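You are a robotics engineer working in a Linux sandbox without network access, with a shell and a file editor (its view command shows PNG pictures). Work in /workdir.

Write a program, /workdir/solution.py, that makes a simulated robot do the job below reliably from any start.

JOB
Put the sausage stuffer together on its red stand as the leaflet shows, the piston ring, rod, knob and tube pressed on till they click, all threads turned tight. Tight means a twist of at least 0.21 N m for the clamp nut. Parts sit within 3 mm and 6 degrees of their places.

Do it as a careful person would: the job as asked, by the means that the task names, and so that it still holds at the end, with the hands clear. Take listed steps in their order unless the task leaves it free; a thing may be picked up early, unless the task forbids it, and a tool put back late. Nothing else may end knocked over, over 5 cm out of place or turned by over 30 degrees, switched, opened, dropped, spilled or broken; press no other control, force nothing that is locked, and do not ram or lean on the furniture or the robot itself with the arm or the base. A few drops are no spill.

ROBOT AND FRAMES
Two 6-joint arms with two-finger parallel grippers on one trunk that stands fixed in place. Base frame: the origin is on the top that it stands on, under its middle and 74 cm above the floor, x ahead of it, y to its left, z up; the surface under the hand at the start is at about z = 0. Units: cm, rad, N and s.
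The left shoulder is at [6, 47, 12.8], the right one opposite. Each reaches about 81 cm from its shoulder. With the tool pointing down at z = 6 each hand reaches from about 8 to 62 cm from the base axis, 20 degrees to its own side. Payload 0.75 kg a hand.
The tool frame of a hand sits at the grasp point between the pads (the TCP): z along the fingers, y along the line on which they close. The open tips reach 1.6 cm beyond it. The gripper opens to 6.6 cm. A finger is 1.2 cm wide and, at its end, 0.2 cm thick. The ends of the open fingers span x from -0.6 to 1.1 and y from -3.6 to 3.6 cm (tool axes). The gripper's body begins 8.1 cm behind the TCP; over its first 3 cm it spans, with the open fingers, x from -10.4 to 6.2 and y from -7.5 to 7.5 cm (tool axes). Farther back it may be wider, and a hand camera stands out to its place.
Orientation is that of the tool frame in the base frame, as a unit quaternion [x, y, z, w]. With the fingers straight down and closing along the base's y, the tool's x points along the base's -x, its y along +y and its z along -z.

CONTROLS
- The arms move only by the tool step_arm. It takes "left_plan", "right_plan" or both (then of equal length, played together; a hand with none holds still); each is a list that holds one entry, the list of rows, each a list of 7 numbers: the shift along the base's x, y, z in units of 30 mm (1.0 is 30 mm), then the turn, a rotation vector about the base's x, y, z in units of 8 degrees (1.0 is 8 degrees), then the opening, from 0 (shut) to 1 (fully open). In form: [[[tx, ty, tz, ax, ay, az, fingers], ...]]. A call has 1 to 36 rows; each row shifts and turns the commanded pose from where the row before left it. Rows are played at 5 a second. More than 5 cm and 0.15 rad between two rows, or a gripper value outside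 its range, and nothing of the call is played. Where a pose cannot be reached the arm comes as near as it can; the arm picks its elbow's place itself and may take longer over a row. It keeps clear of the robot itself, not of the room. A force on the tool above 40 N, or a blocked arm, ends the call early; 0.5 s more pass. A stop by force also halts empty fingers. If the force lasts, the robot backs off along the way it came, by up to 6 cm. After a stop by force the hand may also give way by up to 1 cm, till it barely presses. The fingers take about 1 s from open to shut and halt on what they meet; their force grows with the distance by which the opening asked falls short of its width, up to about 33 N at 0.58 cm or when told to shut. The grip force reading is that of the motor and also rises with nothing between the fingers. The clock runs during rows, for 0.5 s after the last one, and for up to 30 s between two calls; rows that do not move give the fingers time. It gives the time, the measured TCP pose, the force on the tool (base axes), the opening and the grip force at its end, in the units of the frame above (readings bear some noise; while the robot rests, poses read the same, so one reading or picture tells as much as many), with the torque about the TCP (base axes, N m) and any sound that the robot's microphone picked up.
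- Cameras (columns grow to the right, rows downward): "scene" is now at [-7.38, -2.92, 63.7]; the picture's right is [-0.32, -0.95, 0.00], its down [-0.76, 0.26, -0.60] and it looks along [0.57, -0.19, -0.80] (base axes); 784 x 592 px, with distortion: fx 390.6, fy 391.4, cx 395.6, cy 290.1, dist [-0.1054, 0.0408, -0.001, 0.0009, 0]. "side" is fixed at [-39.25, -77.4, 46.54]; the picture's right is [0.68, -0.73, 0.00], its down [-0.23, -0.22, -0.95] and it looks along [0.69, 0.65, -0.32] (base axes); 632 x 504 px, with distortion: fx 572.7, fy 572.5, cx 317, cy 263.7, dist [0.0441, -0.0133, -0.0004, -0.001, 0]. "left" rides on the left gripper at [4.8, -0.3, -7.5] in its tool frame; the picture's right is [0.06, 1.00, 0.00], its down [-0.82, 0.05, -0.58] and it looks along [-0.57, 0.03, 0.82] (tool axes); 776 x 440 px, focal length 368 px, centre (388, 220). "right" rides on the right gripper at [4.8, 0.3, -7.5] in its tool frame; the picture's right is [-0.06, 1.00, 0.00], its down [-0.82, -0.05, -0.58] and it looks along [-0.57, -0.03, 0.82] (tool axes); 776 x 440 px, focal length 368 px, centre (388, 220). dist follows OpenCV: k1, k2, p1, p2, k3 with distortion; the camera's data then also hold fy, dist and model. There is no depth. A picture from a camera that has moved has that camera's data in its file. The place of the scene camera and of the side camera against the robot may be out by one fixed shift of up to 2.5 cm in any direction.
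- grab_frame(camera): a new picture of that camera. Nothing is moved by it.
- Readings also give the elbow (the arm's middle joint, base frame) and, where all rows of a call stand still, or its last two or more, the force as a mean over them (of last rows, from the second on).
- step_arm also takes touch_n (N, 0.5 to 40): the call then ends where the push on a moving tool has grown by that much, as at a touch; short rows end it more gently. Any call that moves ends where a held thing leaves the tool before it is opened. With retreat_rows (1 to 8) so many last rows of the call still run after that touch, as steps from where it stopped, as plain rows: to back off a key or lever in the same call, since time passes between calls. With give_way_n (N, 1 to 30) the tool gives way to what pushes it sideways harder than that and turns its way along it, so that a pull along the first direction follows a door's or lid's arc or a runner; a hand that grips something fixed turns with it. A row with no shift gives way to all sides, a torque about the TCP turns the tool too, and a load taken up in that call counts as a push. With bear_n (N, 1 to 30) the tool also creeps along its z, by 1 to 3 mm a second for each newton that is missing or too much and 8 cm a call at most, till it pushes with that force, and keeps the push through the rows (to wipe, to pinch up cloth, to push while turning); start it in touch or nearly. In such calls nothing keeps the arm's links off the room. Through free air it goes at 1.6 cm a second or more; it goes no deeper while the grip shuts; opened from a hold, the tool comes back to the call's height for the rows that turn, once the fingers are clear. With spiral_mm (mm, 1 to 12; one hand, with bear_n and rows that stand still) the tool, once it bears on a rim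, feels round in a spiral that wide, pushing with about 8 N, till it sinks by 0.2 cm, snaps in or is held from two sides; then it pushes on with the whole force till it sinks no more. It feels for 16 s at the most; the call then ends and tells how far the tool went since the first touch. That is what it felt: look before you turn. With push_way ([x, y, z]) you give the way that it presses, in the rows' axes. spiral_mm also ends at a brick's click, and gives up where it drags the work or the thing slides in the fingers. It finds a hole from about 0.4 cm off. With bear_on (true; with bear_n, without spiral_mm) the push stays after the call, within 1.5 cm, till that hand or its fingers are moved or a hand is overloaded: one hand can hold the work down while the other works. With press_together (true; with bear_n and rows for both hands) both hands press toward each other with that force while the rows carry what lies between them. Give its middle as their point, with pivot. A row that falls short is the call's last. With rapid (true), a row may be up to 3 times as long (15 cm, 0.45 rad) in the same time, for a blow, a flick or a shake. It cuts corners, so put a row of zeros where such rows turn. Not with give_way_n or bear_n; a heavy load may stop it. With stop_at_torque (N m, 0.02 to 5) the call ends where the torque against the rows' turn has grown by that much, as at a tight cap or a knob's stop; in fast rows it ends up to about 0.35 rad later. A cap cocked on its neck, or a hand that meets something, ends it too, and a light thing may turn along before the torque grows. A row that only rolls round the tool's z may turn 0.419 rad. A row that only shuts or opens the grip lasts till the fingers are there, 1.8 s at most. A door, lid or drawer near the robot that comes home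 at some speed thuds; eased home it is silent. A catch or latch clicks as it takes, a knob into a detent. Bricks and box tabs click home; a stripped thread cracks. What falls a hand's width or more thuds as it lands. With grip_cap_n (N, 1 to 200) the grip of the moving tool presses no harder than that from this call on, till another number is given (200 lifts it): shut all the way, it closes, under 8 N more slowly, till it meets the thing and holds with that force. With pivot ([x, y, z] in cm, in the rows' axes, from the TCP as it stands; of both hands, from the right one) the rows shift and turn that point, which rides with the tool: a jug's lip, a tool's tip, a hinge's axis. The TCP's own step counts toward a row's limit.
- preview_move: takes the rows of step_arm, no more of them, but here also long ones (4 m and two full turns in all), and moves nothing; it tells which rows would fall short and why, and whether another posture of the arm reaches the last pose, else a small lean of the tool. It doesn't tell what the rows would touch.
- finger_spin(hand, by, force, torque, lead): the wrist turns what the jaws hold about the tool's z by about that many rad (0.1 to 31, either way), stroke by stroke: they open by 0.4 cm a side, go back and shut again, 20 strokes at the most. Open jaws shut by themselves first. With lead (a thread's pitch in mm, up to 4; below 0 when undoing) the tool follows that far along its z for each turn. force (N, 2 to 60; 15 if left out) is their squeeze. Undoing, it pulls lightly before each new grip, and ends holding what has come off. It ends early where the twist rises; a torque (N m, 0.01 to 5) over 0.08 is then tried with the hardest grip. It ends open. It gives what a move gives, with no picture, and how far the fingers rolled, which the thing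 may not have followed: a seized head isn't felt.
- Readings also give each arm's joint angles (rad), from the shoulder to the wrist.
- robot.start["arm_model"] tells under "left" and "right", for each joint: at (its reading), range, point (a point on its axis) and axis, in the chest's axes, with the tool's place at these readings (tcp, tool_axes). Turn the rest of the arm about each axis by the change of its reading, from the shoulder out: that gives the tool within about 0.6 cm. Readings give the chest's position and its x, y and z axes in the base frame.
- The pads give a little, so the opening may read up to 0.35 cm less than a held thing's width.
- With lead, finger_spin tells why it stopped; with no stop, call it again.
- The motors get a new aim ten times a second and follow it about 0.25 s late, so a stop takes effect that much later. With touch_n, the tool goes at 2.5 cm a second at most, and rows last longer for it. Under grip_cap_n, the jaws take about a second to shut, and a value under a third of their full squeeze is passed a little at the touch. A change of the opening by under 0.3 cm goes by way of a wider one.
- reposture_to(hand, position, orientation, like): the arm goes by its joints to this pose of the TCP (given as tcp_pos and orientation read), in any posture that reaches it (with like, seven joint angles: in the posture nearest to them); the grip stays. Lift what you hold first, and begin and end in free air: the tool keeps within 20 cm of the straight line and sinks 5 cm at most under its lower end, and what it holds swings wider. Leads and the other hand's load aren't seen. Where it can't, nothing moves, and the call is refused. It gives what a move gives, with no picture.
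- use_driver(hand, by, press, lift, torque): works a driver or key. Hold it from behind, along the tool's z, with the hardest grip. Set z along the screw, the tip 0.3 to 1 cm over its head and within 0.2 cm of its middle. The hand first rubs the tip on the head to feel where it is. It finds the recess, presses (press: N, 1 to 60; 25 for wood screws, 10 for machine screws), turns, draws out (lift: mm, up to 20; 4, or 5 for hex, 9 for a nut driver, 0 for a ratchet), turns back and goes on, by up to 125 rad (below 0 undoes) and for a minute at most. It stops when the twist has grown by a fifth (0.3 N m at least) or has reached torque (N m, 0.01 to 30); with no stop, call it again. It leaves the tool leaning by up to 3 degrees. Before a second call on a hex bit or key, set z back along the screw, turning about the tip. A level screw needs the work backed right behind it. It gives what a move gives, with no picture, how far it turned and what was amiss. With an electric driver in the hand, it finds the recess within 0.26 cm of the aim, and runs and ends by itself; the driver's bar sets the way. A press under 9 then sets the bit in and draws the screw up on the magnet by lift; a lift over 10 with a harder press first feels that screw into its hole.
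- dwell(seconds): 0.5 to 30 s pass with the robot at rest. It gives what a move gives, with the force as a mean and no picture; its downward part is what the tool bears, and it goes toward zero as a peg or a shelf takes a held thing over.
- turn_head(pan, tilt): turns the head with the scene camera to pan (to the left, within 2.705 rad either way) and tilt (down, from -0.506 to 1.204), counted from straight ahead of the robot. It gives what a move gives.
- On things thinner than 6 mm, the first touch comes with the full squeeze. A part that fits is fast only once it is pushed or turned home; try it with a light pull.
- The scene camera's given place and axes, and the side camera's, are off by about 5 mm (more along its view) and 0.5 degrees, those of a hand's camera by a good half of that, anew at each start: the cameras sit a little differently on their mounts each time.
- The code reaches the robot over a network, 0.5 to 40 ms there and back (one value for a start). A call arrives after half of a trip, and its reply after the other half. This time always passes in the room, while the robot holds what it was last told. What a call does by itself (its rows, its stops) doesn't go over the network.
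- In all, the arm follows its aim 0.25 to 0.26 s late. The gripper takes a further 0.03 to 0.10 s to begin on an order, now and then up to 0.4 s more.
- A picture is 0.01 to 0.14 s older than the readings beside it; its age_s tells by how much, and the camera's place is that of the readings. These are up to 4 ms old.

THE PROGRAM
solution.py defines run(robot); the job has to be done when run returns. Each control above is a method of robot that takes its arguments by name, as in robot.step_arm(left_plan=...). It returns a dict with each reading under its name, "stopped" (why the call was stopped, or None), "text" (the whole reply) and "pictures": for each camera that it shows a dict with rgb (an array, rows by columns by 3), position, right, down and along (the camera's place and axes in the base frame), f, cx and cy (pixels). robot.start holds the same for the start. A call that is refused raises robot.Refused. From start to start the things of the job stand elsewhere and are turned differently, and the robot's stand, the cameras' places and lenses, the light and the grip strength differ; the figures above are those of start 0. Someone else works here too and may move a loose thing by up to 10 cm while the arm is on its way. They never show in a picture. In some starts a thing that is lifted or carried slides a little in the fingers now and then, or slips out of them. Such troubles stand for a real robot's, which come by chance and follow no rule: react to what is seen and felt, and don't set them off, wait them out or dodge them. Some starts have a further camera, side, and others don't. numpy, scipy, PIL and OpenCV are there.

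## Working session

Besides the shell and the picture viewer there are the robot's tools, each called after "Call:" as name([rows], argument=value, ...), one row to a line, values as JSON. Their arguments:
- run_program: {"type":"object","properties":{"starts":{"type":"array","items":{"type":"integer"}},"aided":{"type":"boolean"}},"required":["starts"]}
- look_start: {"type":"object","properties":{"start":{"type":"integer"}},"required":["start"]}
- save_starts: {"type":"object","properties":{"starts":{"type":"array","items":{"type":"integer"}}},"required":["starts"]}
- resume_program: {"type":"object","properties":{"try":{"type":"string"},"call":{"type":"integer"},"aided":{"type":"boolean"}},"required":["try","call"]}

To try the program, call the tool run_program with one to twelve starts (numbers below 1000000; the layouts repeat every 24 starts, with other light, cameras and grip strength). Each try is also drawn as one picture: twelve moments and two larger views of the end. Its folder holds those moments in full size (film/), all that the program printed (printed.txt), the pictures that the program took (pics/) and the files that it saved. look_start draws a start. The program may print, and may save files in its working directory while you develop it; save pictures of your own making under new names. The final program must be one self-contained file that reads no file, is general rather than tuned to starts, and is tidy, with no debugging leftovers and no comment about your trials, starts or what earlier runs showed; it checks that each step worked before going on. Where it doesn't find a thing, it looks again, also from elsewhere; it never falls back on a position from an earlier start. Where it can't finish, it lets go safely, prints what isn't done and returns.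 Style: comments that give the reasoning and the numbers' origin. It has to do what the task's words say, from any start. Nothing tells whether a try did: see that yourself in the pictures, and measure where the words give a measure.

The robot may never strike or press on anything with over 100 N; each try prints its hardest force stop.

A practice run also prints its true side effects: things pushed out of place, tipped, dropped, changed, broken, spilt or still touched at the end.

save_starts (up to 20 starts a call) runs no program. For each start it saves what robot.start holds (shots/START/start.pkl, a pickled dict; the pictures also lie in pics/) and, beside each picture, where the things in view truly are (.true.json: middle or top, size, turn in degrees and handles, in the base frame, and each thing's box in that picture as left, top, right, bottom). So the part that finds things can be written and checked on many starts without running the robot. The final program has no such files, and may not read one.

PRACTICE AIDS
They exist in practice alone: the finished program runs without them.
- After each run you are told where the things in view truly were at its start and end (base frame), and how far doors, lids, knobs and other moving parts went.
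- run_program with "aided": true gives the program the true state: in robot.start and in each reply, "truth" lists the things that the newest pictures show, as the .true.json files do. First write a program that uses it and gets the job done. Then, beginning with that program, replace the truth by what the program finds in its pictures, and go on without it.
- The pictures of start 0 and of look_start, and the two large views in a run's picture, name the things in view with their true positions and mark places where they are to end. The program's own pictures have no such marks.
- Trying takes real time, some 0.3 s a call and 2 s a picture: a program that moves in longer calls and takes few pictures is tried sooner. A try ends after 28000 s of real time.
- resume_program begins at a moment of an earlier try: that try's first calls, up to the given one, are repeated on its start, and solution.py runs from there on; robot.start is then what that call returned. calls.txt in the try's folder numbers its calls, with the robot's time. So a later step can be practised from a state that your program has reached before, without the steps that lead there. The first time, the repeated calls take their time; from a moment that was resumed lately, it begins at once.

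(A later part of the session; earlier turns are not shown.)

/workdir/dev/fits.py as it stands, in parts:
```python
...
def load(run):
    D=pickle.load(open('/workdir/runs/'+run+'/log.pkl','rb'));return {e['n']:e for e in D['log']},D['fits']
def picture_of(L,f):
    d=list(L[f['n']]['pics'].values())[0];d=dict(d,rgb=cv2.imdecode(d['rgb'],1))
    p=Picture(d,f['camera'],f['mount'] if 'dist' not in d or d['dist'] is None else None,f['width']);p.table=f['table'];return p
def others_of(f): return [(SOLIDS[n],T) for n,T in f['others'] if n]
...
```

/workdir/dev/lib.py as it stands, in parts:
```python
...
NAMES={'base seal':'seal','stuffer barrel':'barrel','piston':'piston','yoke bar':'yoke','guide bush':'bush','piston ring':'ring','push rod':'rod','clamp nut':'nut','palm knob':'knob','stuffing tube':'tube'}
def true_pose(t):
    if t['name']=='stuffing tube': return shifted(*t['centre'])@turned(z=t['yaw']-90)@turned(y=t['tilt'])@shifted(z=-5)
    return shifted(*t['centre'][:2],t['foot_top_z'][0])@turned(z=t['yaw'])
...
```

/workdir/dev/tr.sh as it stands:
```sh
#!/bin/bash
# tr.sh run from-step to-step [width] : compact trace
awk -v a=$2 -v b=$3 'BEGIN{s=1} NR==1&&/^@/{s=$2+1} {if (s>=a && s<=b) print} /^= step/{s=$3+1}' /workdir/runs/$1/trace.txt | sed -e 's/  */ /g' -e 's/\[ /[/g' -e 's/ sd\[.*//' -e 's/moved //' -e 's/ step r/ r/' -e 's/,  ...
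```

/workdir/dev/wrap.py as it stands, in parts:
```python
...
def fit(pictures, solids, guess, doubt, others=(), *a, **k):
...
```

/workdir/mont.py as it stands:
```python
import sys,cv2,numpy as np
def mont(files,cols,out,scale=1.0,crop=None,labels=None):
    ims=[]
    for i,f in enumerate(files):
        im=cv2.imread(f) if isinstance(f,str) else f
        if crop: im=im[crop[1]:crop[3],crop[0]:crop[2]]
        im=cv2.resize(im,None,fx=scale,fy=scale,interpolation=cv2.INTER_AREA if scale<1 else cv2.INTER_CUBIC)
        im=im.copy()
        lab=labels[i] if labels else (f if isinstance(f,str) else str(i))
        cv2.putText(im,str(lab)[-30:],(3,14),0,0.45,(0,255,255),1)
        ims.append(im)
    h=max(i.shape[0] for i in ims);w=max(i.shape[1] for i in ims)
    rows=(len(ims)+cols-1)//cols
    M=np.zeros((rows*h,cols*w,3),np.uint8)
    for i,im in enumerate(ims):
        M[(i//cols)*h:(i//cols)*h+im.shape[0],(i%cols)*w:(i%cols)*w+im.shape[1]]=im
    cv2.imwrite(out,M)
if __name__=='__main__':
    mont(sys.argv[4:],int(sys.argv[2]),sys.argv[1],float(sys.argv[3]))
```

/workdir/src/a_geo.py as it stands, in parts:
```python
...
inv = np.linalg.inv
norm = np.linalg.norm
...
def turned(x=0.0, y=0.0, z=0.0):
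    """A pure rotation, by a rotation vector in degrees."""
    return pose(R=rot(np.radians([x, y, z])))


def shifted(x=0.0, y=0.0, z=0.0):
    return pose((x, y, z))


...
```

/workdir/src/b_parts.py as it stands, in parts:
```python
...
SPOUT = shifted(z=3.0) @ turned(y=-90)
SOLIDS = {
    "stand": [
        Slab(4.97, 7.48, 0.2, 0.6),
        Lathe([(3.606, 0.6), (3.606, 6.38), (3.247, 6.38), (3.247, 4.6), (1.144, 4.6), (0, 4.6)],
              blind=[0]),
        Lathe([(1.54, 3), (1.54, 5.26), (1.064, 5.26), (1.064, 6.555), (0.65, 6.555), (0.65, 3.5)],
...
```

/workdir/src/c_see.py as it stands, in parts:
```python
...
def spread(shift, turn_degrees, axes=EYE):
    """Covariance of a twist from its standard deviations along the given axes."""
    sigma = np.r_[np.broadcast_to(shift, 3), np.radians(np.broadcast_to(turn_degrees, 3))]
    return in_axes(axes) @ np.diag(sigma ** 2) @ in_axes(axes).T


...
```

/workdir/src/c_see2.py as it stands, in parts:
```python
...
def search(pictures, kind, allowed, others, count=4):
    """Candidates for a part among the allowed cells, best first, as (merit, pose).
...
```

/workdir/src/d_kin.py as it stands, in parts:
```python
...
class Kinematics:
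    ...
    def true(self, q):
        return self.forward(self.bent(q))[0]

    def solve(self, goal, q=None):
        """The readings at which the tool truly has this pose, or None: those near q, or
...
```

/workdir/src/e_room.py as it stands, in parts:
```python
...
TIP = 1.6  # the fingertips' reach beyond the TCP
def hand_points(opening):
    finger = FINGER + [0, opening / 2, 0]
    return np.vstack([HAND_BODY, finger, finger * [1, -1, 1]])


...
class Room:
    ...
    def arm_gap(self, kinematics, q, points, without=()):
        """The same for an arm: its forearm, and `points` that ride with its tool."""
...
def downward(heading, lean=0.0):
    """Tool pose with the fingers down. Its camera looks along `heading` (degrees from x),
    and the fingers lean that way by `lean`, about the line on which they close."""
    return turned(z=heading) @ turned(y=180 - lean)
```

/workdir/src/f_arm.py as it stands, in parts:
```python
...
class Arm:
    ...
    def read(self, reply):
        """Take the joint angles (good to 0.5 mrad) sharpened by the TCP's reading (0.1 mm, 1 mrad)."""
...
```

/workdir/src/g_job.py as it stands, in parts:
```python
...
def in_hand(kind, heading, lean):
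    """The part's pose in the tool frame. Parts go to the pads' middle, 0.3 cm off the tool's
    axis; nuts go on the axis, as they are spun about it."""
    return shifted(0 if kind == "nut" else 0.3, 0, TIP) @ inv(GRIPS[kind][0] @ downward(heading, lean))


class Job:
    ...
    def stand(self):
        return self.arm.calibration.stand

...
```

```bash
cd /workdir; cat > dev/state.py <<'E'
# state.py: load a saved Job state offline
exec(open('/workdir/dev/lib.py').read())
class U(pickle.Unpickler):
    def persistent_load(s,k): return None if k=='robot' else globals()[k]
def state(run,k):
    n,step,d=U(open(f'/workdir/runs/{run}/state{k}.pkl','rb')).load()
    j=Job.__new__(Job);j.__dict__=d;return j
E
python - <<'E'
exec(open('/workdir/dev/state.py').read())
for run in '020_start3','020_start7':
    j=state(run,12);T=j.parts['tube'];print(T)
    for lean in (36,33,40,25,15,0):
        tool=T@inv(in_hand('tube',180,lean));q=j.arm.model.solve(tool)
        print(lean,q, None if q is None else (j.arm.model.solve(shifted(z=5)@tool,q) is not None, j.room.arm_gap(j.arm.model,q,hand_points(4.8),('tube','clutter'))))
        if q is not None:
            print({n:round(j.room.arm_gap(j.arm.model,q,hand_points(4.8),[m for m in j.room.posts if m not in (n,)]),1) for n in j.room.posts})
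E
```

```text
[[  0.08  -0.18  -0.98  44.33]
 [ -0.02  -0.98   0.18 -34.67]
 [ -1.     0.    -0.09   1.64]
 [  0.     0.     0.     1.  ]]
36 [ 0.55  0.15  2.35 -1.39  0.44  2.06] (True, np.float64(-1.9745680590370889))
{'robot': np.float64(3.6), 'stand': np.float64(1.3), 'tie rods': np.float64(-0.1), 'tube': np.float64(0.3), 'clutter': np.float64(3.6), 'seal': np.float64(2.0), 'piston': np.float64(1.7), 'ring': np.float64(1.9), 'barrel': np.float64(1.2), 'yoke': np.float64(-2.0), 'bush': np.float64(2.8), 'rod': np.float64(3.6), 'nut 1': np.float64(-1.2), 'nut 2': np.float64(3.6), 'knob': np.float64(2.2)}
33 [ 0.53  0.14  2.32 -1.21  0.42  1.88] (True, np.float64(-2.0039366814237267))
{'robot': np.float64(4.1), 'stand': np.float64(1.4), 'tie rods': np.float64(-0.2), 'tube': np.float64(0.8), 'clutter': np.float64(4.1), 'seal': np.float64(2.4), 'piston': np.float64(1.8), 'ring': np.float64(2.1), 'barrel': np.float64(1.3), 'yoke': np.float64(-2.0), 'bush': np.float64(2.9), 'rod': np.float64(3.8), 'nut 1': np.float64(-1.3), 'nut 2': np.float64(4.1), 'knob': np.float64(2.3)}
40 [ 0.58  0.16  2.39 -1.59  0.5   2.28] (True, np.float64(-2.069223788270303))
{'robot': np.float64(2.9), 'stand': np.float64(0.9), 'tie rods': np.float64(-0.2), 'tube': np.float64(-0.4), 'clutter': np.float64(2.9), 'seal': np.float64(1.7), 'piston': np.float64(1.7), 'ring': np.float64(1.7), 'barrel': np.float64(1.2), 'yoke': np.float64(-2.1), 'bush': np.float64(2.8), 'rod': np.float64(2.9), 'nut 1': np.float64(-1.3), 'nut 2': np.float64(2.9), 'knob': np.float64(2.2)}
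25 [ 0.48  0.14  2.24 -0.74  0.43  1.37] (True, np.float64(-0.8558119755711258))
{'robot': np.float64(5.0), 'stand': np.float64(2.0), 'tie rods': np.float64(1.0), 'tube': np.float64(0.8), 'clutter': np.float64(5.0), 'seal': np.float64(3.4), 'piston': np.float64(2.3), 'ring': np.float64(2.8), 'barrel': np.float64(1.8), 'yoke': np.float64(-0.9), 'bush': np.float64(3.4), 'rod': np.float64(4.2), 'nut 1': np.float64(-0.1), 'nut 2': np.float64(5.0), 'knob': np.float64(2.8)}
15 [ 0.41  0.17  2.12 -0.32  0.57  0.93] (True, np.float64(0.848741905001392))
{'robot': np.float64(5.0), 'stand': np.float64(3.1), 'tie rods': np.float64(2.8), 'tube': np.float64(0.8), 'clutter': np.float64(5.0), 'seal': np.float64(4.4), 'piston': np.float64(3.4), 'ring': np.float64(3.9), 'barrel': np.float64(2.9), 'yoke': np.float64(0.8), 'bush': np.float64(4.4), 'rod': np.float64(5.0), 'nut 1': np.float64(1.7), 'nut 2': np.float64(5.0), 'knob': np.float64(3.9)}
0 [ 0.33  0.27  1.92 -0.02  0.86  0.61] (True, np.float64(2.8637985011853213))
{'robot': np.float64(5.0), 'stand': np.float64(3.6), 'tie rods': np.float64(4.8), 'tube': np.float64(0.8), 'clutter': np.float64(5.0), 'seal': np.float64(5.0), 'piston': np.float64(5.0), 'ring': np.float64(5.0), 'barrel': np.float64(5.0), 'yoke': np.float64(2.9), 'bush': np.float64(5.0), 'rod': np.float64(5.0), 'nut 1': np.float64(3.8), 'nut 2': np.float64(5.0), 'knob': np.float64(5.0)}
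[[  0.08   0.42  -0.9   42.85]
 [  0.04  -0.91  -0.42 -25.74]
 [ -1.     0.    -0.09   1.57]
 [  0.     0.     0.     1.  ]]
36 None None
33 None None
40 None None
25 [ 0.54  0.15  2.23 -0.21  0.26  0.38] (True, np.float64(-0.46841235281579663))
{'robot': np.float64(4.2), 'stand': np.float64(2.5), 'tie rods': np.float64(1.2), 'tube': np.float64(0.8), 'clutter': np.float64(1.8), 'seal': np.float64(3.6), 'piston': np.float64(3.8), 'ring': np.float64(3.8), 'barrel': np.float64(3.4), 'yoke': np.float64(-0.5), 'bush': np.float64(4.2), 'rod': np.float64(4.2), 'nut 1': np.float64(0.1), 'nut 2': np.float64(4.2), 'knob': np.float64(4.2)}
15 [ 0.53  0.2   2.08 -0.04  0.52  0.21] (True, np.float64(0.2961156329404053))
{'robot': np.float64(4.1), 'stand': np.float64(3.0), 'tie rods': np.float64(2.0), 'tube': np.float64(0.8), 'clutter': np.float64(2.3), 'seal': np.float64(4.1), 'piston': np.float64(3.8), 'ring': np.float64(3.8), 'barrel': np.float64(3.4), 'yoke': np.float64(0.3), 'bush': np.float64(4.1), 'rod': np.float64(4.1), 'nut 1': np.float64(1.0), 'nut 2': np.float64(4.1), 'knob': np.float64(4.1)}
0 [0.51 0.32 1.84 0.03 0.9  0.14] (True, np.float64(2.9296393316159386))
{'robot': np.float64(3.4), 'stand': np.float64(3.4), 'tie rods': np.float64(3.4), 'tube': np.float64(0.8), 'clutter': np.float64(3.3), 'seal': np.float64(3.4), 'piston': np.float64(3.4), 'ring': np.float64(3.4), 'barrel': np.float64(3.4), 'yoke': np.float64(2.9), 'bush': np.float64(3.4), 'rod': np.float64(3.4), 'nut 1': np.float64(3.4), 'nut 2': np.float64(3.4), 'knob': np.float64(3.4)}
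```

```bash
cd /workdir; ls shots | tr '\n' ' '; cat dev/reach.py; python - <<'E'
import json,glob
for s in range(24):
    T={}
    for f in glob.glob(f'shots/{s}/pics/*.true.json'):
        d=json.load(open(f))
        for t in (d if isinstance(d,list) else d.get('things',d.get('truth'))): T[t['name']+str(t['centre']) if 'nut' in t['name'] else t['name']]=t
    t=T.get('stuffing tube');print(s,t and (t['centre'],t['yaw'],t['tilt']),[ (k,v['centre']) for k,v in T.items() if 'stand' in k])
E
```

```text
0 1 10 11 12 13 14 15 16 17 18 19 2 20 21 22 23 24 25 26 27 3 4 5 6 7 8 9 exec(open('/workdir/dev/lib.py').read())
import json,time
GR={'seal':(0.1,6.6),'piston':(2.0,3.8),'ring':(.2,6.4),'rod':(12,3),'barrel':(10.5,6.6),'yoke':(.25,5.4),'bush':(1.0,4.4),'nut':(.5,4.4),'knob':(1.5,5.8)}
for s in range(24):
    st=pickle.load(open(f'shots/{s}/start.pkl','rb'));th={}
    for f in glob.glob(f'shots/{s}/pics/*.true.json'):
        for t in json.load(open(f))['things']: th[(t['name'],tuple(t['centre']))]=t
    B=true_bodies(th.values());B.sort(key=lambda b:list(SOLIDS).index(b[0]));K=Kinematics(st['arm_model']['right'],np.array(st['chest position']))
    wb=[t for t in th.values() if t['name']=='walnut base'][0]['centre']
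    S=shifted(wb[0]+3.5+(0 if wb[0]>30 else 1),wb[1]-62.4);R=Room();R.add_stand(S);R.leaflet_foot=wb[0]+19
    for i,(n,T) in enumerate(B): R.posts[i]=part_posts(n,T)
    out=[]
    for i,(n,T) in enumerate(B):
        if n=='tube':continue
        z,w=GR[n];hp=hand_points(w);res=[]
        for lean in(0,10,20,30):
            best=(-9,0)
            for sg in(1,-1) if lean else(1,):
              for h in(range(0,360,20) if n!='yoke' else np.degrees(np.arctan2(T[1,0],T[0,0]))+np.array([0,180])):
                G=shifted(*T[:2,3],T[2,3]+z)@downward(h,sg*lean)@shifted(-.25,0,-TIP);q=K.solve(G)
                if q is not None: best=max(best,(R.arm_gap(K,q,hp,[i]),h))
            res.append(round(float(best[0]),1))
            if best[0]>1.2 or (n in('seal','ring') and best[0]>.5):break
        if len(res)>1: out.append(f"{n}({T[0,3]:.0f},{T[1,3]:.0f}){res}")
        del R.posts[i]
        if n=='rod':R.posts['r']=[(*S[:2,3],.6,21.6)]
        if n=='barrel':R.posts['b']=[(*S[:2,3],3,17.5)]
        if n=='yoke':R.posts['y']=part_posts(n,S@shifted(z=17.5)@turned(z=90))
    print(s,S[:2,3],' '.join(out),flush=True)
0 ([43.2, -35.6, 1.2], -60.0, 95) []
1 ([40.4, -28.2, 1.2], -58.0, 95) []
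2 ([44.7, -31.9, 1.2], -65.0, 95) []
3 ([39.6, -33.4, 1.2], -98.0, 95) []
4 ([36.7, -36.4, 1.2], -84.0, 95) []
5 ([31.6, -28.4, 1.2], -88.0, 95) []
6 ([44.0, -25.9, 1.2], -74.0, 95) []
7 ([37.9, -27.9, 1.2], -63.0, 95) []
8 ([33.4, -28.8, 1.2], -67.0, 95) []
9 ([36.8, -27.6, 1.2], -53.0, 95) []
10 ([44.0, -23.0, 1.2], -58.0, 95) []
11 ([42.8, -27.4, 1.2], -36.0, 95) []
12 ([42.0, -33.2, 1.2], -82.0, 95) []
13 ([41.0, -27.8, 1.2], -41.0, 95) []
14 ([39.0, -28.1, 1.2], -51.0, 95) []
15 ([37.5, -33.4, 1.2], -89.0, 95) []
16 ([44.6, -33.3, 1.2], -69.0, 95) []
17 ([40.3, -25.6, 1.2], -35.0, 95) []
18 ([34.1, -32.7, 1.2], -90.0, 95) []
19 ([35.1, -29.0, 1.2], -95.0, 95) []
20 ([27.6, -26.3, 1.2], -100.0, 95) []
21 ([38.0, -25.8, 1.2], -53.0, 95) []
22 ([34.5, -26.0, 1.2], -70.0, 95) []
23 ([43.0, -28.1, 1.2], -31.0, 95) []
```

```bash
cd /workdir; cat > dev/tube.py <<'E'
exec(open('/workdir/dev/state.py').read())
import json
J={0:state('020_start3',12),1:state('020_start7',12)}
def held_of(s,h,lean): return shifted(.3,0,TIP)@inv(shifted(z=s)@turned(y=-90)@shifted(z=-.5)@downward(h,lean))
print('insertion')
for k,j in J.items():
  for s in(.8,3.5,5,6.5):
    row=[]
    for lean in range(0,45,5):
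        held=held_of(s,180,lean);best=-9
        for turn in range(0,360,5):
            goal=j.stand@SPOUT@shifted(z=5.35)@turned(z=turn);q=j.arm.model.solve(goal@inv(held))
            if q is None or j.arm.model.solve(goal@shifted(z=3.2)@inv(held),q) is None or (goal@inv(held))[2,2]>-.6:continue
            P=hand_points(3);best=max(best,j.room.arm_gap(j.arm.model,q,P[P[:,2]<-2],['clutter','tube']))
        row.append(round(float(best),1))
    print(k,s,row)
for st in range(24):
    th={}
    for f in glob.glob(f'shots/{st}/pics/*.true.json'):
        for t in json.load(open(f))['things']: th[t['name']]=t
    j=J[0] if th['walnut base']['centre'][0]>30 else J[1];T=true_pose(th['stuffing tube']);out=[]
    for s in(.8,5,6.5):
        row=[]
        for lean in (0,5,10,15,20,25,30,35):
            tool=T@inv(held_of(s,180,lean));q=j.arm.model.solve(tool)
            row.append(-9 if q is None or j.arm.model.solve(shifted(z=5)@tool,q) is None else round(float(j.room.arm_gap(j.arm.model,q,hand_points(3.5),('tube','clutter'))),1))
        out.append(row)
    print(st,*out)
E
python dev/tube.py
```

```text
insertion
0 0.8 [-0.4, 0.1, 0.6, 1.2, 1.8, 1.6, 2.5, 2.9, 2.9]
0 3.5 [-0.3, 0.3, 0.9, 1.8, 2.3, 2.9, 3.6, 4.1, 4.2]
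0 5 [-0.4, 0.4, 1.5, 2.6, 3.2, 3.9, 4.3, 5.0, 5.0]
0 6.5 [-0.0, 1.2, 2.4, 3.2, 4.1, 5.0, 5.0, 5.0, 5.0]
1 0.8 [-0.1, 0.3, 0.8, 1.4, 1.4, 1.2, 2.1, 2.9, 2.9]
1 3.5 [-0.1, 0.5, 1.2, 1.4, 2.3, 2.9, 3.4, 4.1, 4.2]
1 5 [-0.1, 0.6, 1.6, 2.3, 2.9, 3.9, 4.3, 5.0, 5.0]
1 6.5 [0.2, 1.3, 2.6, 2.9, 3.9, 5.0, 5.0, 5.0, 5.0]
0 [2.9, 2.3, 2.0, 1.8, 1.8, 1.8, 1.8, 1.8] [1.8, 1.8, 1.8, 1.8, 1.8, 1.8, 2.0, 2.3] [1.8, 1.8, 1.8, 1.8, 1.9, 2.2, 2.6, 3.1]
1 [2.2, 2.6, 2.5, 2.0, 1.5, 1.4, -9, -9] [1.5, 1.3, 1.3, 1.3, 1.3, 1.3, -9, -9] [1.3, 1.3, 1.3, 1.3, 1.3, 1.3, -9, -9]
2 [1.8, 2.6, 2.6, 1.8, 1.2, 0.4, -9, -9] [1.0, -0.0, -0.8, -1.2, -1.2, -1.1, -9, -9] [-0.4, -1.1, -1.2, -1.2, -1.2, -1.2, -9, -9]
3 [2.5, 1.8, 1.2, 0.6, -0.2, -1.0, -1.7, -1.9] [-0.4, -1.4, -2.0, -2.0, -2.0, -2.0, -2.0, -1.9] [-1.7, -2.0, -2.1, -2.0, -2.0, -1.9, -1.9, -1.6]
4 [0.3, 0.0, 0.0, 0.0, 0.0, 0.0, 0.0, -9] [0.0, 0.0, 0.0, 0.1, 0.5, 1.1, 1.8, 2.5] [0.1, 0.1, 0.4, 0.9, 1.6, 2.3, 3.1, 3.2]
5 [-0.8, -1.8, -2.0, -2.0, -2.0, -1.9, -1.9, -1.9] [-2.0, -2.0, -2.0, -1.6, -0.8, 0.1, 0.9, 1.1] [-1.8, -1.9, -1.0, -0.2, 0.7, 1.3, 1.7, 1.7]
6 [2.0, 2.1, 1.4, 0.3, -1.1, -2.0, -2.0, -2.0] [-0.6, -1.5, -1.9, -2.1, -2.4, -2.4, -2.4, -2.4] [-1.9, -1.9, -2.4, -2.5, -2.5, -2.5, -2.4, -2.5]
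7 [2.2, 1.3, 0.4, -0.2, -0.5, -0.5, -9, -9] [-0.5, -0.5, -0.5, -0.5, -0.5, -0.5, -9, -9] [-0.5, -0.5, -0.5, -0.5, -0.5, -0.2, -9, -9]
8 [-1.6, -1.6, -1.6, -1.6, -1.6, -1.6, -1.6, -9] [-1.6, -1.6, -1.2, -0.4, 0.4, 1.2, 2.0, -9] [-1.4, -0.7, 0.2, 1.0, 1.9, 2.5, 3.0, -9]
9 [-0.1, -0.8, -1.0, -1.0, -1.0, -1.0, -9, -9] [-0.9, -1.0, -1.0, -1.0, -0.6, 0.0, -9, -9] [-1.0, -1.0, -0.8, -0.2, 0.6, 1.4, -9, -9]
10 [0.3, -0.1, -0.3, -0.3, -0.5, -1.4, -1.9, -9] [-0.4, -1.2, -1.9, -2.7, -2.7, -2.7, -9, -9] [-1.4, -2.4, -2.7, -2.5, -2.6, -2.7, -9, -9]
11 [-0.9, -1.0, -1.6, -1.8, -1.8, -2.0, -2.0, -2.0] [-1.8, -2.0, -1.9, -1.8, -1.9, -2.0, -2.0, -1.7] [-2.0, -2.0, -1.9, -1.8, -1.9, -1.8, -1.0, -0.6]
12 [3.2, 2.4, 1.8, 1.3, 0.4, -0.5, -1.2, -1.9] [0.2, -0.9, -1.8, -1.9, -1.9, -1.9, -1.9, -1.9] [-1.3, -1.9, -1.9, -1.9, -1.9, -1.9, -1.9, -1.8]
13 [-2.0, -2.1, -2.1, -2.1, -2.1, -2.1, -2.1, -1.9] [-2.0, -2.0, -1.9, -1.9, -1.9, -2.0, -1.8, -1.9] [-2.1, -2.0, -1.9, -2.0, -1.9, -1.8, -1.9, -1.4]
14 [1.9, 1.3, 0.9, 0.8, 0.8, 0.8, 0.8, -9] [0.8, 0.8, 0.8, 0.8, 0.8, 0.9, 1.2, -9] [0.8, 0.8, 0.8, 0.8, 1.1, 1.5, 2.1, -9]
15 [3.8, 5.0, 5.0, 4.4, 3.8, 3.4, 3.1, 2.9] [3.7, 3.2, 2.9, 2.8, 2.8, 2.8, 2.8, 2.8] [3.0, 2.8, 2.8, 2.8, 2.8, 2.8, 2.8, 2.8]
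16 [1.6, 2.7, 2.7, 2.3, 1.5, 0.8, -9, -9] [1.3, 0.5, -0.1, -0.3, -0.3, -0.3, -9, -9] [0.2, -0.3, -0.3, -0.3, -0.3, -0.3, -9, -9]
17 [1.6, 0.9, 0.6, 0.5, 0.5, 0.5, 0.5, 0.5] [0.5, 0.5, 0.5, 0.5, 0.5, 0.6, 1.0, 1.5] [0.5, 0.5, 0.5, 0.6, 0.9, 1.4, 2.0, 2.6]
18 [3.7, 3.0, 2.5, 2.1, 2.0, 2.0, 2.0, 2.0] [2.0, 2.0, 2.0, 2.0, 2.0, 2.0, 2.0, 2.1] [2.0, 2.0, 2.0, 2.0, 2.0, 2.1, 2.4, 2.7]
19 [3.6, 2.6, 1.6, 0.6, -0.3, -1.2, -2.0, -2.1] [-0.6, -1.6, -2.1, -2.1, -2.0, -2.0, -2.0, -2.1] [-2.1, -2.1, -2.0, -2.1, -2.1, -2.0, -2.0, -1.2]
20 [-1.8, -1.8, -1.8, -1.8, -1.8, -1.5, -0.9, -0.9] [-1.6, -0.8, -0.3, 0.2, 0.4, 0.3, 0.3, 0.3] [-0.2, 0.4, 0.6, 0.6, 0.6, 0.6, 0.6, 0.6]
21 [1.1, 0.3, -0.4, -1.3, -1.7, -1.7, -9, -9] [-1.7, -1.7, -1.7, -1.7, -1.7, -1.7, -9, -9] [-1.7, -1.7, -1.7, -1.7, -1.5, -0.8, -9, -9]
22 [-0.3, -1.0, -1.8, -1.8, -1.8, -1.7, -1.7, -1.8] [-1.8, -1.8, -1.8, -1.8, -1.6, -1.1, -0.9, -0.8] [-1.7, -1.7, -1.7, -1.3, -0.9, -0.7, -0.3, 0.1]
23 [-0.5, -1.2, -1.6, -1.9, -1.9, -1.9, -1.9, -1.9] [-1.8, -1.9, -1.9, -1.9, -1.9, -1.6, -1.3, -0.6] [-1.9, -1.9, -1.9, -1.6, -1.5, -0.8, 0.0, 0.1]
```

```bash
cd /workdir; cat > dev/tube2.py <<'E'
exec(open('/workdir/dev/state.py').read())
import json
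J={0:state('020_start3',12),1:state('020_start7',12)}
def held_of(s,h,lean,roll): return shifted(.3,0,TIP)@inv(shifted(z=s)@turned(z=roll)@turned(y=-90)@shifted(z=-.4)@downward(h,lean))
for st in range(24):
    th={}
    for f in glob.glob(f'shots/{st}/pics/*.true.json'):
        for t in json.load(open(f))['things']: th[t['name']]=t
    j=J[0] if th['walnut base']['centre'][0]>30 else J[1];T=true_pose(th['stuffing tube']);res=[]
    for s,h,lean,roll in itertools.product((.8,4,6,8),(180,0),(-30,-15,0,10,15,20,25,35),(0,-15,15)):
        tool=T@inv(held_of(s,h,lean,roll));q=j.arm.model.solve(tool)
        if q is None or j.arm.model.solve(shifted(z=5)@tool,q) is None: continue
        res.append((round(float(j.room.arm_gap(j.arm.model,q,hand_points(4.6 if s<1 else 3),('tube','clutter'))),1),s,h,lean,roll))
    direct=[r for r in res if r[2]==180 and r[3]>=(20 if r[1]<1 else 10)]
    print(st,j.stand[:2,3].round(),'direct',max([r for r in direct if r[4]==0],default=None),max(direct,default=None),'any',max(r for r in res if r[4]==0),max(res),flush=True)
E
python dev/tube2.py
```

```text
0 [ 36. -21.] direct (3.2, 8, 180, 35, 0) (5.0, 8, 180, 20, -15) any (3.9, 8, 0, -30, 0) (5.0, 8, 180, 20, -15)
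1 [ 31. -16.] direct (1.6, 8, 180, 25, 0) (4.2, 8, 180, 25, -15) any (2.4, 0.8, 180, 10, 0) (4.2, 8, 180, 25, -15)
2 [ 36. -21.] direct (1.2, 0.8, 180, 20, 0) (2.2, 0.8, 180, 25, -15) any (2.5, 0.8, 180, 10, 0) (3.5, 4, 0, 10, -15)
3 [ 36. -21.] direct (-0.2, 0.8, 180, 20, 0) (0.5, 8, 180, 35, -15) any (2.8, 0.8, 0, 25, 0) (4.2, 0.8, 0, 20, -15)
4 [ 36. -21.] direct (3.7, 8, 180, 25, 0) (4.7, 8, 180, 20, -15) any (3.8, 0.8, 0, 35, 0) (4.7, 8, 180, 20, -15)
5 [ 31. -16.] direct (2.3, 8, 180, 35, 0) (2.8, 8, 180, 35, -15) any (2.3, 8, 180, 35, 0) (2.8, 8, 180, 35, -15)
6 [ 36. -21.] direct (-1.1, 0.8, 180, 20, 0) (1.3, 0.8, 180, 20, -15) any (2.0, 0.8, 180, 0, 0) (2.7, 0.8, 180, 10, -15)
7 [ 31. -16.] direct (0.9, 8, 180, 25, 0) (3.0, 8, 180, 25, -15) any (2.2, 0.8, 180, 0, 0) (3.4, 8, 0, -30, -15)
8 [ 31. -16.] direct (3.7, 8, 180, 25, 0) (4.4, 8, 180, 20, -15) any (3.7, 8, 180, 25, 0) (4.4, 8, 180, 20, -15)
9 [ 31. -16.] direct (2.8, 8, 180, 25, 0) (4.1, 8, 180, 25, -15) any (2.8, 8, 180, 25, 0) (4.1, 8, 180, 25, -15)
10 [ 36. -21.] direct (-0.5, 0.8, 180, 20, 0) (0.5, 0.8, 180, 20, -15) any (0.4, 0.8, 180, 0, 0) (2.4, 0.8, 180, 10, -15)
11 [ 36. -21.] direct (-0.2, 8, 180, 35, 0) (-0.0, 8, 180, 35, -15) any (0.5, 0.8, 180, -30, 0) (2.0, 0.8, 0, 10, -15)
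12 [ 36. -21.] direct (0.4, 0.8, 180, 20, 0) (1.5, 0.8, 180, 20, -15) any (3.3, 0.8, 180, 0, 0) (3.3, 0.8, 180, 0, 0)
13 [ 36. -21.] direct (-0.2, 8, 180, 35, 0) (0.2, 8, 180, 35, -15) any (0.6, 0.8, 0, 35, 0) (1.0, 0.8, 180, -15, -15)
14 [ 31. -16.] direct (2.6, 8, 180, 25, 0) (4.4, 8, 180, 25, -15) any (3.7, 8, 0, -30, 0) (4.4, 8, 180, 25, -15)
15 [ 31. -16.] direct (3.8, 0.8, 180, 20, 0) (5.0, 8, 180, 20, -15) any (5.0, 6, 0, 25, 0) (5.0, 8, 180, 20, -15)
16 [ 36. -21.] direct (1.5, 0.8, 180, 20, 0) (2.8, 4, 180, 10, -15) any (2.6, 0.8, 180, 10, 0) (3.9, 6, 0, 15, -15)
17 [ 31. -16.] direct (3.2, 8, 180, 35, 0) (3.8, 8, 180, 25, -15) any (3.4, 8, 0, -30, 0) (3.8, 8, 180, 25, -15)
18 [ 31. -16.] direct (3.2, 8, 180, 35, 0) (4.9, 8, 180, 20, -15) any (5.0, 4, 0, 35, 0) (5.0, 4, 0, 35, 0)
19 [ 31. -16.] direct (0.3, 8, 180, 35, 0) (1.6, 8, 180, 35, -15) any (3.6, 0.8, 180, 0, 0) (4.5, 0.8, 0, 15, -15)
20 [ 31. -16.] direct (1.4, 8, 180, 35, 0) (1.5, 8, 180, 35, -15) any (1.4, 8, 180, 35, 0) (1.5, 8, 180, 35, -15)
21 [ 31. -16.] direct (0.7, 8, 180, 25, 0) (2.4, 8, 180, 35, -15) any (1.3, 6, 180, -30, 0) (2.7, 0.8, 180, 0, -15)
22 [ 31. -16.] direct (1.4, 8, 180, 35, 0) (1.4, 8, 180, 35, 0) any (1.4, 8, 180, 35, 0) (1.4, 8, 180, 35, 0)
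23 [ 36. -21.] direct (0.7, 8, 180, 35, 0) (0.7, 8, 180, 35, 0) any (0.7, 8, 180, 35, 0) (1.8, 0.8, 0, 10, -15)
```

```bash
cd /workdir; cat > /tmp/z.py <<'E'
__name__='x'
exec(open('/workdir/dev/fits.py').read())
for run in '020_start0 020_start1 020_start3 020_start4 020_start7 020_start9'.split():
    L,F=load(run)
    for f in F:
        if f['who']=='confirm' and f['name'] in('ring','seal','piston','nut','bush','knob') and f['share']>.4:
            p=picture_of(L,f);G=f['T'].copy();z0=1.7 if f['name'] in('ring','seal') else 0;G[2,3]=z0
            tr=[t for t in L[f['n']]['r']['truth'] if NAMES.get(t['name'])==f['name']]
            out=[]
            for s in .03,.3:
                T,sh,C=fit([p],SOLIDS[f['name']],G,spread([.3,.3,s],.2),others_of(f),(16,12,8,6,4,3,2));out+=[T[:3,3].round(2),round(sh,2)]
            print(run[4:],f['name'],f['T'][:3,3],round(f['share'],2),*out)
        if f['who']=='firm' and f['name'] in('ring','seal'):
            H=inv(f['camera']@inv(f['mount']))@f['T'];print('     in hand',f['name'],H[:3,3],'tips above bottom',round(H[2,3]-TIP,2),'axis',np.degrees(H[:2,2]))
E
python /tmp/z.py
```

```text
start0 seal [ 31.65 -47.59   1.64] 0.86 [ 31.65 -47.59   1.65] 0.86 [ 31.65 -47.59   1.64] 0.87
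     in hand seal [ 0.23 -0.02  1.75] tips above bottom 0.15 axis [ 1.62 -0.02]
     in hand seal [ 0.24 -0.01  1.73] tips above bottom 0.13 axis [1.05 0.08]
start0 piston [15.7  -3.6   0.07] 0.89 [15.71 -3.58  0.04] 0.88 [15.7  -3.59  0.06] 0.88
start0 ring [ 40.89 -47.95   1.65] 0.77 [ 40.89 -47.95   1.66] 0.79 [ 40.89 -47.95   1.65] 0.79
     in hand ring [ 0.28 -0.01  1.73] tips above bottom 0.13 axis [-0.07  0.51]
     in hand ring [ 0.28 -0.01  1.73] tips above bottom 0.13 axis [-0.08  0.46]
     in hand ring [ 0.28 -0.01  1.74] tips above bottom 0.14 axis [0.03 0.44]
     in hand ring [ 0.37 -0.    1.79] tips above bottom 0.19 axis [-10.7   -1.37]
start1 seal [ 26.08 -39.05   1.69] 0.89 [ 26.07 -39.05   1.69] 0.9 [ 26.07 -39.05   1.69] 0.9
     in hand seal [0.32 0.01 1.74] tips above bottom 0.14 axis [1.1  0.55]
     in hand seal [0.33 0.01 1.74] tips above bottom 0.14 axis [0.9  0.48]
start1 piston [39.05 -1.74 -0.08] 0.89 [39.05 -1.74 -0.08] 0.89 [39.06 -1.74 -0.11] 0.89
start1 ring [ 35.21 -40.69   1.7 ] 0.76 [ 35.21 -40.69   1.71] 0.77 [ 35.21 -40.69   1.71] 0.77
     in hand ring [0.23 0.01 1.62] tips above bottom 0.02 axis [-0.41 -0.13]
     in hand ring [0.23 0.01 1.62] tips above bottom 0.02 axis [-0.49 -0.13]
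     in hand ring [0.23 0.01 1.63] tips above bottom 0.03 axis [-0.47 -0.3 ]
     in hand ring [ 0.33 -0.    1.66] tips above bottom 0.06 axis [-11.57   0.68]
start3 seal [ 21.33 -44.61   1.74] 0.87 [ 21.33 -44.61   1.74] 0.89 [ 21.33 -44.61   1.75] 0.89
     in hand seal [0.19 0.01 1.77] tips above bottom 0.17 axis [ 1.88 -0.46]
     in hand seal [0.21 0.01 1.78] tips above bottom 0.18 axis [ 2.47 -0.49]
start3 piston [25.21  4.6  -0.17] 0.86 [25.21  4.61 -0.17] 0.87 [25.22  4.62 -0.23] 0.87
start3 ring [ 29.98 -47.94   1.72] 0.77 [ 29.98 -47.94   1.73] 0.75 [ 29.98 -47.94   1.73] 0.77
     in hand ring [ 0.31 -0.    1.66] tips above bottom 0.06 axis [1.11 0.39]
     in hand ring [ 0.32 -0.    1.62] tips above bottom 0.02 axis [-0.36  0.15]
start3 bush [ 46.17 -21.96  -0.04] 0.93 [ 46.17 -21.96  -0.04] 0.94 [ 46.18 -21.95  -0.08] 0.93
start3 nut [34.84 -5.79  0.01] 0.63 [34.85 -5.79 -0.02] 0.63 [34.87 -5.76 -0.09] 0.63
start3 nut [37.5   1.16  0.03] 0.61 [37.51  1.18 -0.03] 0.66 [37.55  1.23 -0.18] 0.65
start3 knob [ 19.2  -26.08  -0.  ] 0.99 [ 19.2  -26.08   0.  ] 0.99 [ 19.2  -26.08   0.01] 0.99
start4 seal [ 25.71 -48.19   1.71] 0.87 [ 25.71 -48.19   1.71] 0.87 [ 25.7  -48.19   1.71] 0.88
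     in hand seal [0.18 0.01 1.74] tips above bottom 0.14 axis [ 1.93 -0.7 ]
     in hand seal [0.19 0.01 1.73] tips above bottom 0.13 axis [ 1.18 -0.55]
start4 piston [ 23.81 -15.54  -0.09] 0.86 [ 23.81 -15.54  -0.09] 0.87 [ 23.82 -15.53  -0.12] 0.87
start4 ring [ 34.95 -47.51   1.64] 0.77 [ 34.95 -47.51   1.64] 0.78 [ 34.95 -47.52   1.63] 0.78
     in hand ring [0.19 0.01 1.54] tips above bottom -0.06 axis [1.98 0.12]
     in hand ring [0.2  0.01 1.48] tips above bottom -0.12 axis [-0.26 -0.35]
start7 seal [ 23.78 -38.89   1.74] 0.89 [ 23.78 -38.89   1.73] 0.89 [ 23.78 -38.89   1.74] 0.89
     in hand seal [0.15 0.   1.68] tips above bottom 0.08 axis [1.71 0.52]
     in hand seal [0.16 0.01 1.67] tips above bottom 0.07 axis [1.24 0.38]
start7 piston [31.24  4.5  -0.11] 0.86 [31.24  4.5  -0.1 ] 0.86 [31.25  4.5  -0.13] 0.87
start7 ring [ 33.08 -38.61   1.71] 0.76 [ 33.07 -38.62   1.74] 0.76 [ 33.07 -38.62   1.74] 0.78
     in hand ring [0.3  0.01 1.66] tips above bottom 0.06 axis [-0.14  0.2 ]
     in hand ring [0.31 0.01 1.65] tips above bottom 0.05 axis [-0.4   0.04]
start7 bush [39.5  -3.9  -0.16] 0.91 [39.49 -3.91 -0.11] 0.89 [39.51 -3.88 -0.22] 0.92
start7 nut [26.79 -3.66 -0.09] 0.76 [26.79 -3.68 -0.  ] 0.81 [26.79 -3.67 -0.02] 0.8
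start7 nut [ 21.42 -23.92  -0.06] 0.64 [ 21.39 -23.89   0.01] 0.6 [ 21.36 -23.87   0.07] 0.62
start7 knob [ 40.95 -18.5   -0.14] 0.98 [ 40.94 -18.51  -0.11] 0.97 [ 40.96 -18.5   -0.16] 0.98
start9 seal [ 10.94 -33.9    1.7 ] 0.77 [ 10.94 -33.9    1.72] 0.8 [ 10.94 -33.9    1.72] 0.8
     in hand seal [0.31 0.03 1.76] tips above bottom 0.16 axis [1.67 0.56]
     in hand seal [0.32 0.03 1.73] tips above bottom 0.13 axis [1.17 0.33]
start9 piston [21.67 -2.07 -0.13] 0.82 [21.67 -2.07 -0.12] 0.82 [21.68 -2.06 -0.18] 0.83
start9 ring [ 20.24 -34.32   1.76] 0.77 [ 20.24 -34.32   1.77] 0.78 [ 20.24 -34.32   1.79] 0.78
     in hand ring [0.25 0.03 1.57] tips above bottom -0.03 axis [0.55 0.01]
     in hand ring [0.25 0.03 1.57] tips above bottom -0.03 axis [ 0.63 -0.09]
```

```bash
cd /workdir; for s in 4 9 1; do dev/tr.sh 020_start$s 4 4 220 | sed -n 3,12p; done; dev/tr.sh 020_start4 2 2 220 | sed -n 3,12p
```

```text
 #53 t85.9 r23 p[35.03 -47.29 6.61] F[1.1 1.4 4.2] Mz0.01 q6 0.534 w6.6 g0.0 
 #54 pic truth [(ring [-1.02 -26.45 2.1] 0 95.0)]
 fit confirm ring share 0.77 mm[0.2 -0.27 -0.49] deg[0.04 -0.13 -0. ] at[-1.02 -26.46 1.64] axis[-0.13 -0.03]
 #55 t86.9 r2 p[35.13 -47.31 4.34] F[1.2 1.3 5.8] Mz-0.04 q6 0.534 w6.6 g0.0 
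 settled 0 [0.13 0. 0.88]
 #56 t88.0 r2 p[35.11 -47.28 3.29] F[-0.5 -0.7 5.2] Mz0.0 q6 0.522 w6.6 g0.0 
 #57 t89.4 r2 p[35.11 -47.32 3.24] F[-2.8 -0.3 0.4] Mz0.02 q6 0.525 w5.03 g32.8 
 #58 t90.7 r4 p[35.17 -47.26 5.77] F[0.1 -0.3 -8.4] Mz-0.03 q6 0.529 w5.03 g33.4 
> bring [4 5.6]
 #59 pic truth [(ring [-0.92 -26.45 4.6] 0 95.0) (believed [-0.96 -26.43 4.52])]
 #52 t86.0 r20 p[19.04 -33.84 6.3] F[-0.2 2.3 5.9] Mz0.01 q6 -0.063 w6.56 g0.0 
 #53 pic truth [(ring [-11.42 -18.15 2.1] 0 88.0)]
 fit confirm ring share 0.77 mm[2.34 0.94 1.47] deg[0.13 -0.19 0. ] at[-11.23 -18.09 1.76] axis[-0.2 -0.13]
 #54 t87.0 r2 p[19.38 -33.91 4.39] F[0.6 2.5 7.3] Mz-0.02 q6 -0.072 w6.56 g0.1 
 #55 t88.3 r4 p[19.49 -33.82 4.5] F[0.0 1.4 7.7] Mz0.05 q6 -0.068 w6.56 g0.1 
 #56 t89.7 r4 p[19.45 -33.62 4.54] F[1.3 1.3 6.4] Mz0.02 q6 -0.056 w6.56 g0.1 
 #57 t91.0 r4 p[19.4 -33.65 4.6] F[0.7 1.2 6.0] Mz-0.01 q6 -0.059 w6.56 g0.1 
 #58 t92.3 r4 p[19.45 -33.73 4.5] F[0.6 1.1 6.1] Mz0.07 q6 -0.066 w6.56 g0.1 
 settled 4 [-0.82 -0.3 0.2 ]
 #59 t93.2 r2 p[19.37 -33.83 3.42] F[2.1 -0.2 7.9] Mz0.04 q6 -0.068 w6.56 g0.1 
 #59 t94.1 r19 p[34.59 -40.45 6.46] F[2.4 1.6 5.8] Mz0.0 q6 -0.288 w6.61 g0.1 
 #60 pic truth [(ring [3.48 -24.75 2.1] 0 80.0)]
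 fit confirm ring share 0.76 mm[-0.79 -0.72 0.52] deg[-0.01 -0.25 -0. ] at[3.43 -24.81 1.7 ] axis[-0.26 0.03]
 #61 t95.1 r2 p[34.56 -40.53 4.56] F[1.5 1.8 4.9] Mz-0.04 q6 -0.279 w6.61 g0.2 
 settled 0 [0.92 -0.49 -0.49]
 #62 t96.0 r2 p[34.61 -40.49 3.51] F[1.8 0.6 6.0] Mz-0.05 q6 -0.276 w6.61 g0.0 
 #63 t97.4 r2 p[34.44 -40.44 3.42] F[0.8 0.8 -1.2] Mz0.03 q6 -0.269 w4.98 g33.0 
 #64 t98.7 r4 p[34.57 -40.43 6.01] F[-1.2 0.5 -8.3] Mz-0.03 q6 -0.269 w4.98 g32.5 
> bring [4 5.6]
 #65 pic truth [(ring [3.48 -24.55 4.7] 0 81.0) (believed [3.44 -24.58 4.66])]
 #21 t40.0 r17 p[25.82 -47.8 6.18] F[-1.1 0.9 5.1] Mz0.03 q6 -0.017 w6.6 g0.0 
 #22 pic truth [(seal [-10.22 -27.25 2.0] 0 95.0)]
 fit confirm seal share 0.87 mm[0.3 0.66 0.55] deg[0.1 -0.31 0. ] at[-10.27 -27.2 1.71] axis[-0.3 -0.09]
 #23 t41.0 r2 p[25.72 -47.91 4.28] F[0.2 1.7 5.7] Mz0.02 q6 -0.035 w6.6 g0.0 
 #24 t42.3 r4 p[25.82 -47.93 4.22] F[-0.7 -1.7 6.8] Mz0.03 q6 -0.037 w6.6 g0.0 
 #25 t43.6 r4 p[25.95 -47.94 4.22] F[0.8 -0.5 6.8] Mz0.03 q6 -0.031 w6.6 g0.0 
 settled 2 [-0.05 0.51 0.39]
 #26 t44.6 r2 p[25.89 -47.88 3.46] F[0.4 -1.5 6.8] Mz0.05 q6 -0.031 w6.6 g0.1 
 #27 t46.0 r2 p[25.84 -47.87 3.36] F[4.5 0.0 -0.7] Mz-0.04 q6 -0.037 w5.82 g32.8 
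 #28 t47.3 r4 p[25.88 -47.88 5.81] F[2.3 -1.0 -8.4] Mz-0.03 q6 -0.028 w5.82 g33.3 
```

```bash
cd /workdir; for s in 0 1; do dev/tr.sh 020_start$s 4 4 200 | grep -e "fit " -e height -e truth | sed -n 4,26p; done; grep -h "fit firm\|fit loose" runs/020_start[37]/trace.txt | sed -e 's/  */ /g' -e 's/\[ /[/g' | python -c "
import sys,re,numpy as np
L=[l for l in sys.stdin]
def P(l):
    f=lambda k:np.array(re.search(k+r'\[([^\]]*)\]',l).group(1).split(),float)
    return l.split()[2],float(l.split()[4]),f('at'),f('axis')
for i in range(0,len(L),3):
    a,b,c=map(P,L[i:i+3]);b=max(b,c,key=lambda x:x[1])
    if np.linalg.norm(b[2]-a[2])>.06 or np.linalg.norm(b[3]-a[3])>1.5: print(a[0],a[1],b[1],(b[2]-a[2]).round(2),(b[3]-a[3]).round(1))
"
```

```text
 fit firm ring share 0.76 mm[-0.04 -0.15 0.18] deg[-0.37 0.36 0.01] at[4.63 -26.67 4.1 ] axis[0.14 0.67]
 fit loose ring share 0.70 mm[-0.02 -0.21 -0.05] deg[-0.86 -0.28 0.04] at[4.63 -26.68 4.08] axis[-0.5 1.15]
 fit loose ring share 0.72 mm[-0. -0.25 -0.22] deg[-1.2 -0.74 0.06] at[4.63 -26.68 4.06] axis[-0.97 1.49]
 #67 pic truth [(ring [0.08 -0.05 10.3] 0 -172.0) (believed [0.06 -0.02 10.3])]
 fit firm ring share 0.76 mm[0.16 -0.01 0.15] deg[-0.27 -0.38 0.02] at[0.06 -0.02 9.95] axis[0.28 -0.16]
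 fit loose ring share 0.67 mm[0.05 0.08 -0.3 ] deg[0.57 -0.5 -0.02] at[0.06 -0.01 9.92] axis[-0.26 -0.72]
 fit loose ring share 0.67 mm[0.05 0.08 -0.29] deg[0.57 -0.48 -0.02] at[0.06 -0.01 9.92] axis[-0.24 -0.72]
 fit sight_stand stand share 0.88 mm[-0.48 0.18 -0.06] deg[0.04 0.04 -0. ] at[-0.05 0.02 -0.01] axis[0.04 -0.04]
 height [0.07 -0.08 0.38]
 height [0.07 -0.05 1.54]
 #74 pic truth [(ring [0.08 0.05 7.9] 10 -174.0) (believed [0.1 0.06 7.88])]
 fit firm ring share 0.76 mm[0.18 0.01 0.08] deg[-0.17 -0.43 0.02] at[0.1 0.06 7.53] axis[0.13 -0.18]
 fit loose ring share 0.74 mm[-0.53 -0.55 -0.01] deg[-6.74 6.41 -0.75] at[0.05 0. 7.53] axis[6.52 6.67]
 fit loose ring share 0.73 mm[-0.53 -0.55 -0.01] deg[-6.74 6.41 -0.75] at[0.05 -0. 7.53] axis[6.52 6.66]
 fit sight_stand stand share 0.88 mm[-0.57 0.01 -0.1 ] deg[0.08 0.05 -0.02] at[-0.06 0. -0.01] axis[0.05 -0.08]
 height [0.18 -0.08 0.66]
 height [0.11 0.14 1.27]
 #84 pic truth [(ring [-0.02 0.05 7.6] 5 -173.0) (believed [-0.1 0.05 7.61])]
 fit firm ring share 0.61 mm[-0.03 -0.03 -0.61] deg[-0.94 1.24 -0.04] at[-0.11 0.04 7.2 ] axis[1.69 1.09]
 fit loose ring share 0.75 mm[-0.37 -0.39 0.17] deg[-3.63 3.48 -0.64] at[-0.14 0.01 7.28] axis[3.91 3.78]
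 fit loose ring share 0.75 mm[-0.37 -0.39 0.17] deg[-3.63 3.47 -0.64] at[-0.14 0.01 7.28] axis[3.91 3.77]
 fit sight_stand stand share 0.84 mm[-0.62 0.03 -0.17] deg[-0.03 0.05 -0.05] at[-0.06 0. -0.02] axis[0.05 0.03]
 self.arm.settle(goal @ shifted(z=height) @ inv(held) -goal[:3 2] 0.07 held[:3 3])
 fit firm ring share 0.78 mm[-0.51 -0.19 0.74] deg[-0.06 0.83 -0.01] at[3.4 -24.6 4.38] axis[0.4 0.07]
 fit loose ring share 0.71 mm[-0.43 -0.13 0.32] deg[0.42 -0.32 -0.02] at[3.4 -24.59 4.34] axis[-0.74 -0.41]
 fit loose ring share 0.70 mm[-0.43 -0.13 0.34] deg[0.33 -0.29 -0.02] at[3.4 -24.59 4.34] axis[-0.71 -0.33]
 #67 pic truth [(ring [0.18 0.05 10.3] 0 105.0) (believed [0.16 0.0 10.34])]
 fit firm ring share 0.78 mm[-0.42 -0.39 0.75] deg[-0.46 0.77 -0.02] at[0.16 0. 10. ] axis[-0.03 0.29]
 fit loose ring share 0.75 mm[-0.05 -0.01 -0.01] deg[-0.03 0.01 -0.02] at[0.15 0. 9.99] axis[-0.05 0.25]
 fit loose ring share 0.75 mm[-0.05 -0.01 -0.03] deg[0. -0.03 -0.02] at[0.15 0. 9.99] axis[-0.1 0.22]
 fit sight_stand stand share 0.90 mm[-0.68 -0.69 -0.21] deg[-0.05 0.09 -0.04] at[-0.07 -0.07 -0.02] axis[0.09 0.05]
 height [0.1 0.06 0.49]
 height [0.08 0.06 1.69]
 #71 pic truth [(ring [0.18 0.05 8.0] 9 106.0) (believed [0.13 0.08 8.02])]
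 fit firm ring share 0.79 mm[-0.39 -0.39 0.71] deg[-0.35 0.89 -0.01] at[0.14 0.08 7.66] axis[-0.01 -0.38]
 fit loose ring share 0.79 mm[-0.43 -0.64 0.14] deg[-7.31 4.85 0.17] at[0.09 0.01 7.68] axis[4.62 7.06]
 fit loose ring share 0.79 mm[-0.43 -0.64 0.14] deg[-7.31 4.85 0.18] at[0.09 0.01 7.68] axis[4.62 7.06]
 fit sight_stand stand share 0.88 mm[-0.82 -0.68 -0.48] deg[-0.05 0.1 -0.04] at[-0.08 -0.07 -0.05] axis[0.1 0.05]
 height [0.07 0.09 0.58]
 height [0.05 0.09 1.67]
 #77 pic truth [(ring [0.18 0.15 8.0] 5 106.0) (believed [0.09 0.09 7.97])]
 fit firm ring share 0.50 mm[-0. -0.2 -0.6] deg[-2.23 1. 0.08] at[0.09 0.08 7.56] axis[1.07 2.08]
 fit loose ring share 0.74 mm[-0.27 -0.42 0.18] deg[-4.44 2.19 0.62] at[0.06 0.05 7.63] axis[2.22 4.31]
 fit loose ring share 0.74 mm[-0.27 -0.42 0.18] deg[-4.44 2.19 0.62] at[0.06 0.05 7.63] axis[2.22 4.3 ]
 fit sight_stand stand share 0.78 mm[-0.9 -0.67 -0.01] deg[-0.08 0.07 -0.02] at[-0.09 -0.07 -0. ] axis[0.07 0.08]
 self.arm.settle(goal @ shifted(z=height) @ inv(held) -goal[:3 2] 0.07 held[:3 3])
seal 0.64 0.72 [-0.03 -0.09 -0.19] [-0.   1.2]
ring 0.71 0.57 [ 0.03  0.01 -0.17] [-4.9 -0.8]
rod 0.82 0.6 [-0.42 -0.52 -0.14] [2.4 2.9]
nut 0.59 0.6 [0.09 0.14 0.08] [ -7.1 -11.8]
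nut 0.7 0.71 [0.16 0.14 0.17] [-16.1 -11.5]
nut 0.67 0.64 [0.12 0.16 0.15] [-12.5 -14.1]
knob 0.97 0.86 [ 0.3   0.31 -0.1 ] [-8.8 -9. ]
bush 0.84 0.62 [ 0.43  0.57 -0.45] [ -8.7 -11.1]
bush 0.9 0.97 [0.03 0.06 0.08] [-1.5 -2.2]
nut 0.63 0.72 [ 0.01  0.16 -0.09] [-0.4 -5.4]
nut 0.67 0.67 [0.03 0.06 0.04] [-3.  -3.5]
nut 0.59 0.67 [-0.11 -0.12  0.17] [1.5 1.9]
knob 0.96 0.85 [ 0.21  0.27 -0.07] [-6.7 -8.3]
```

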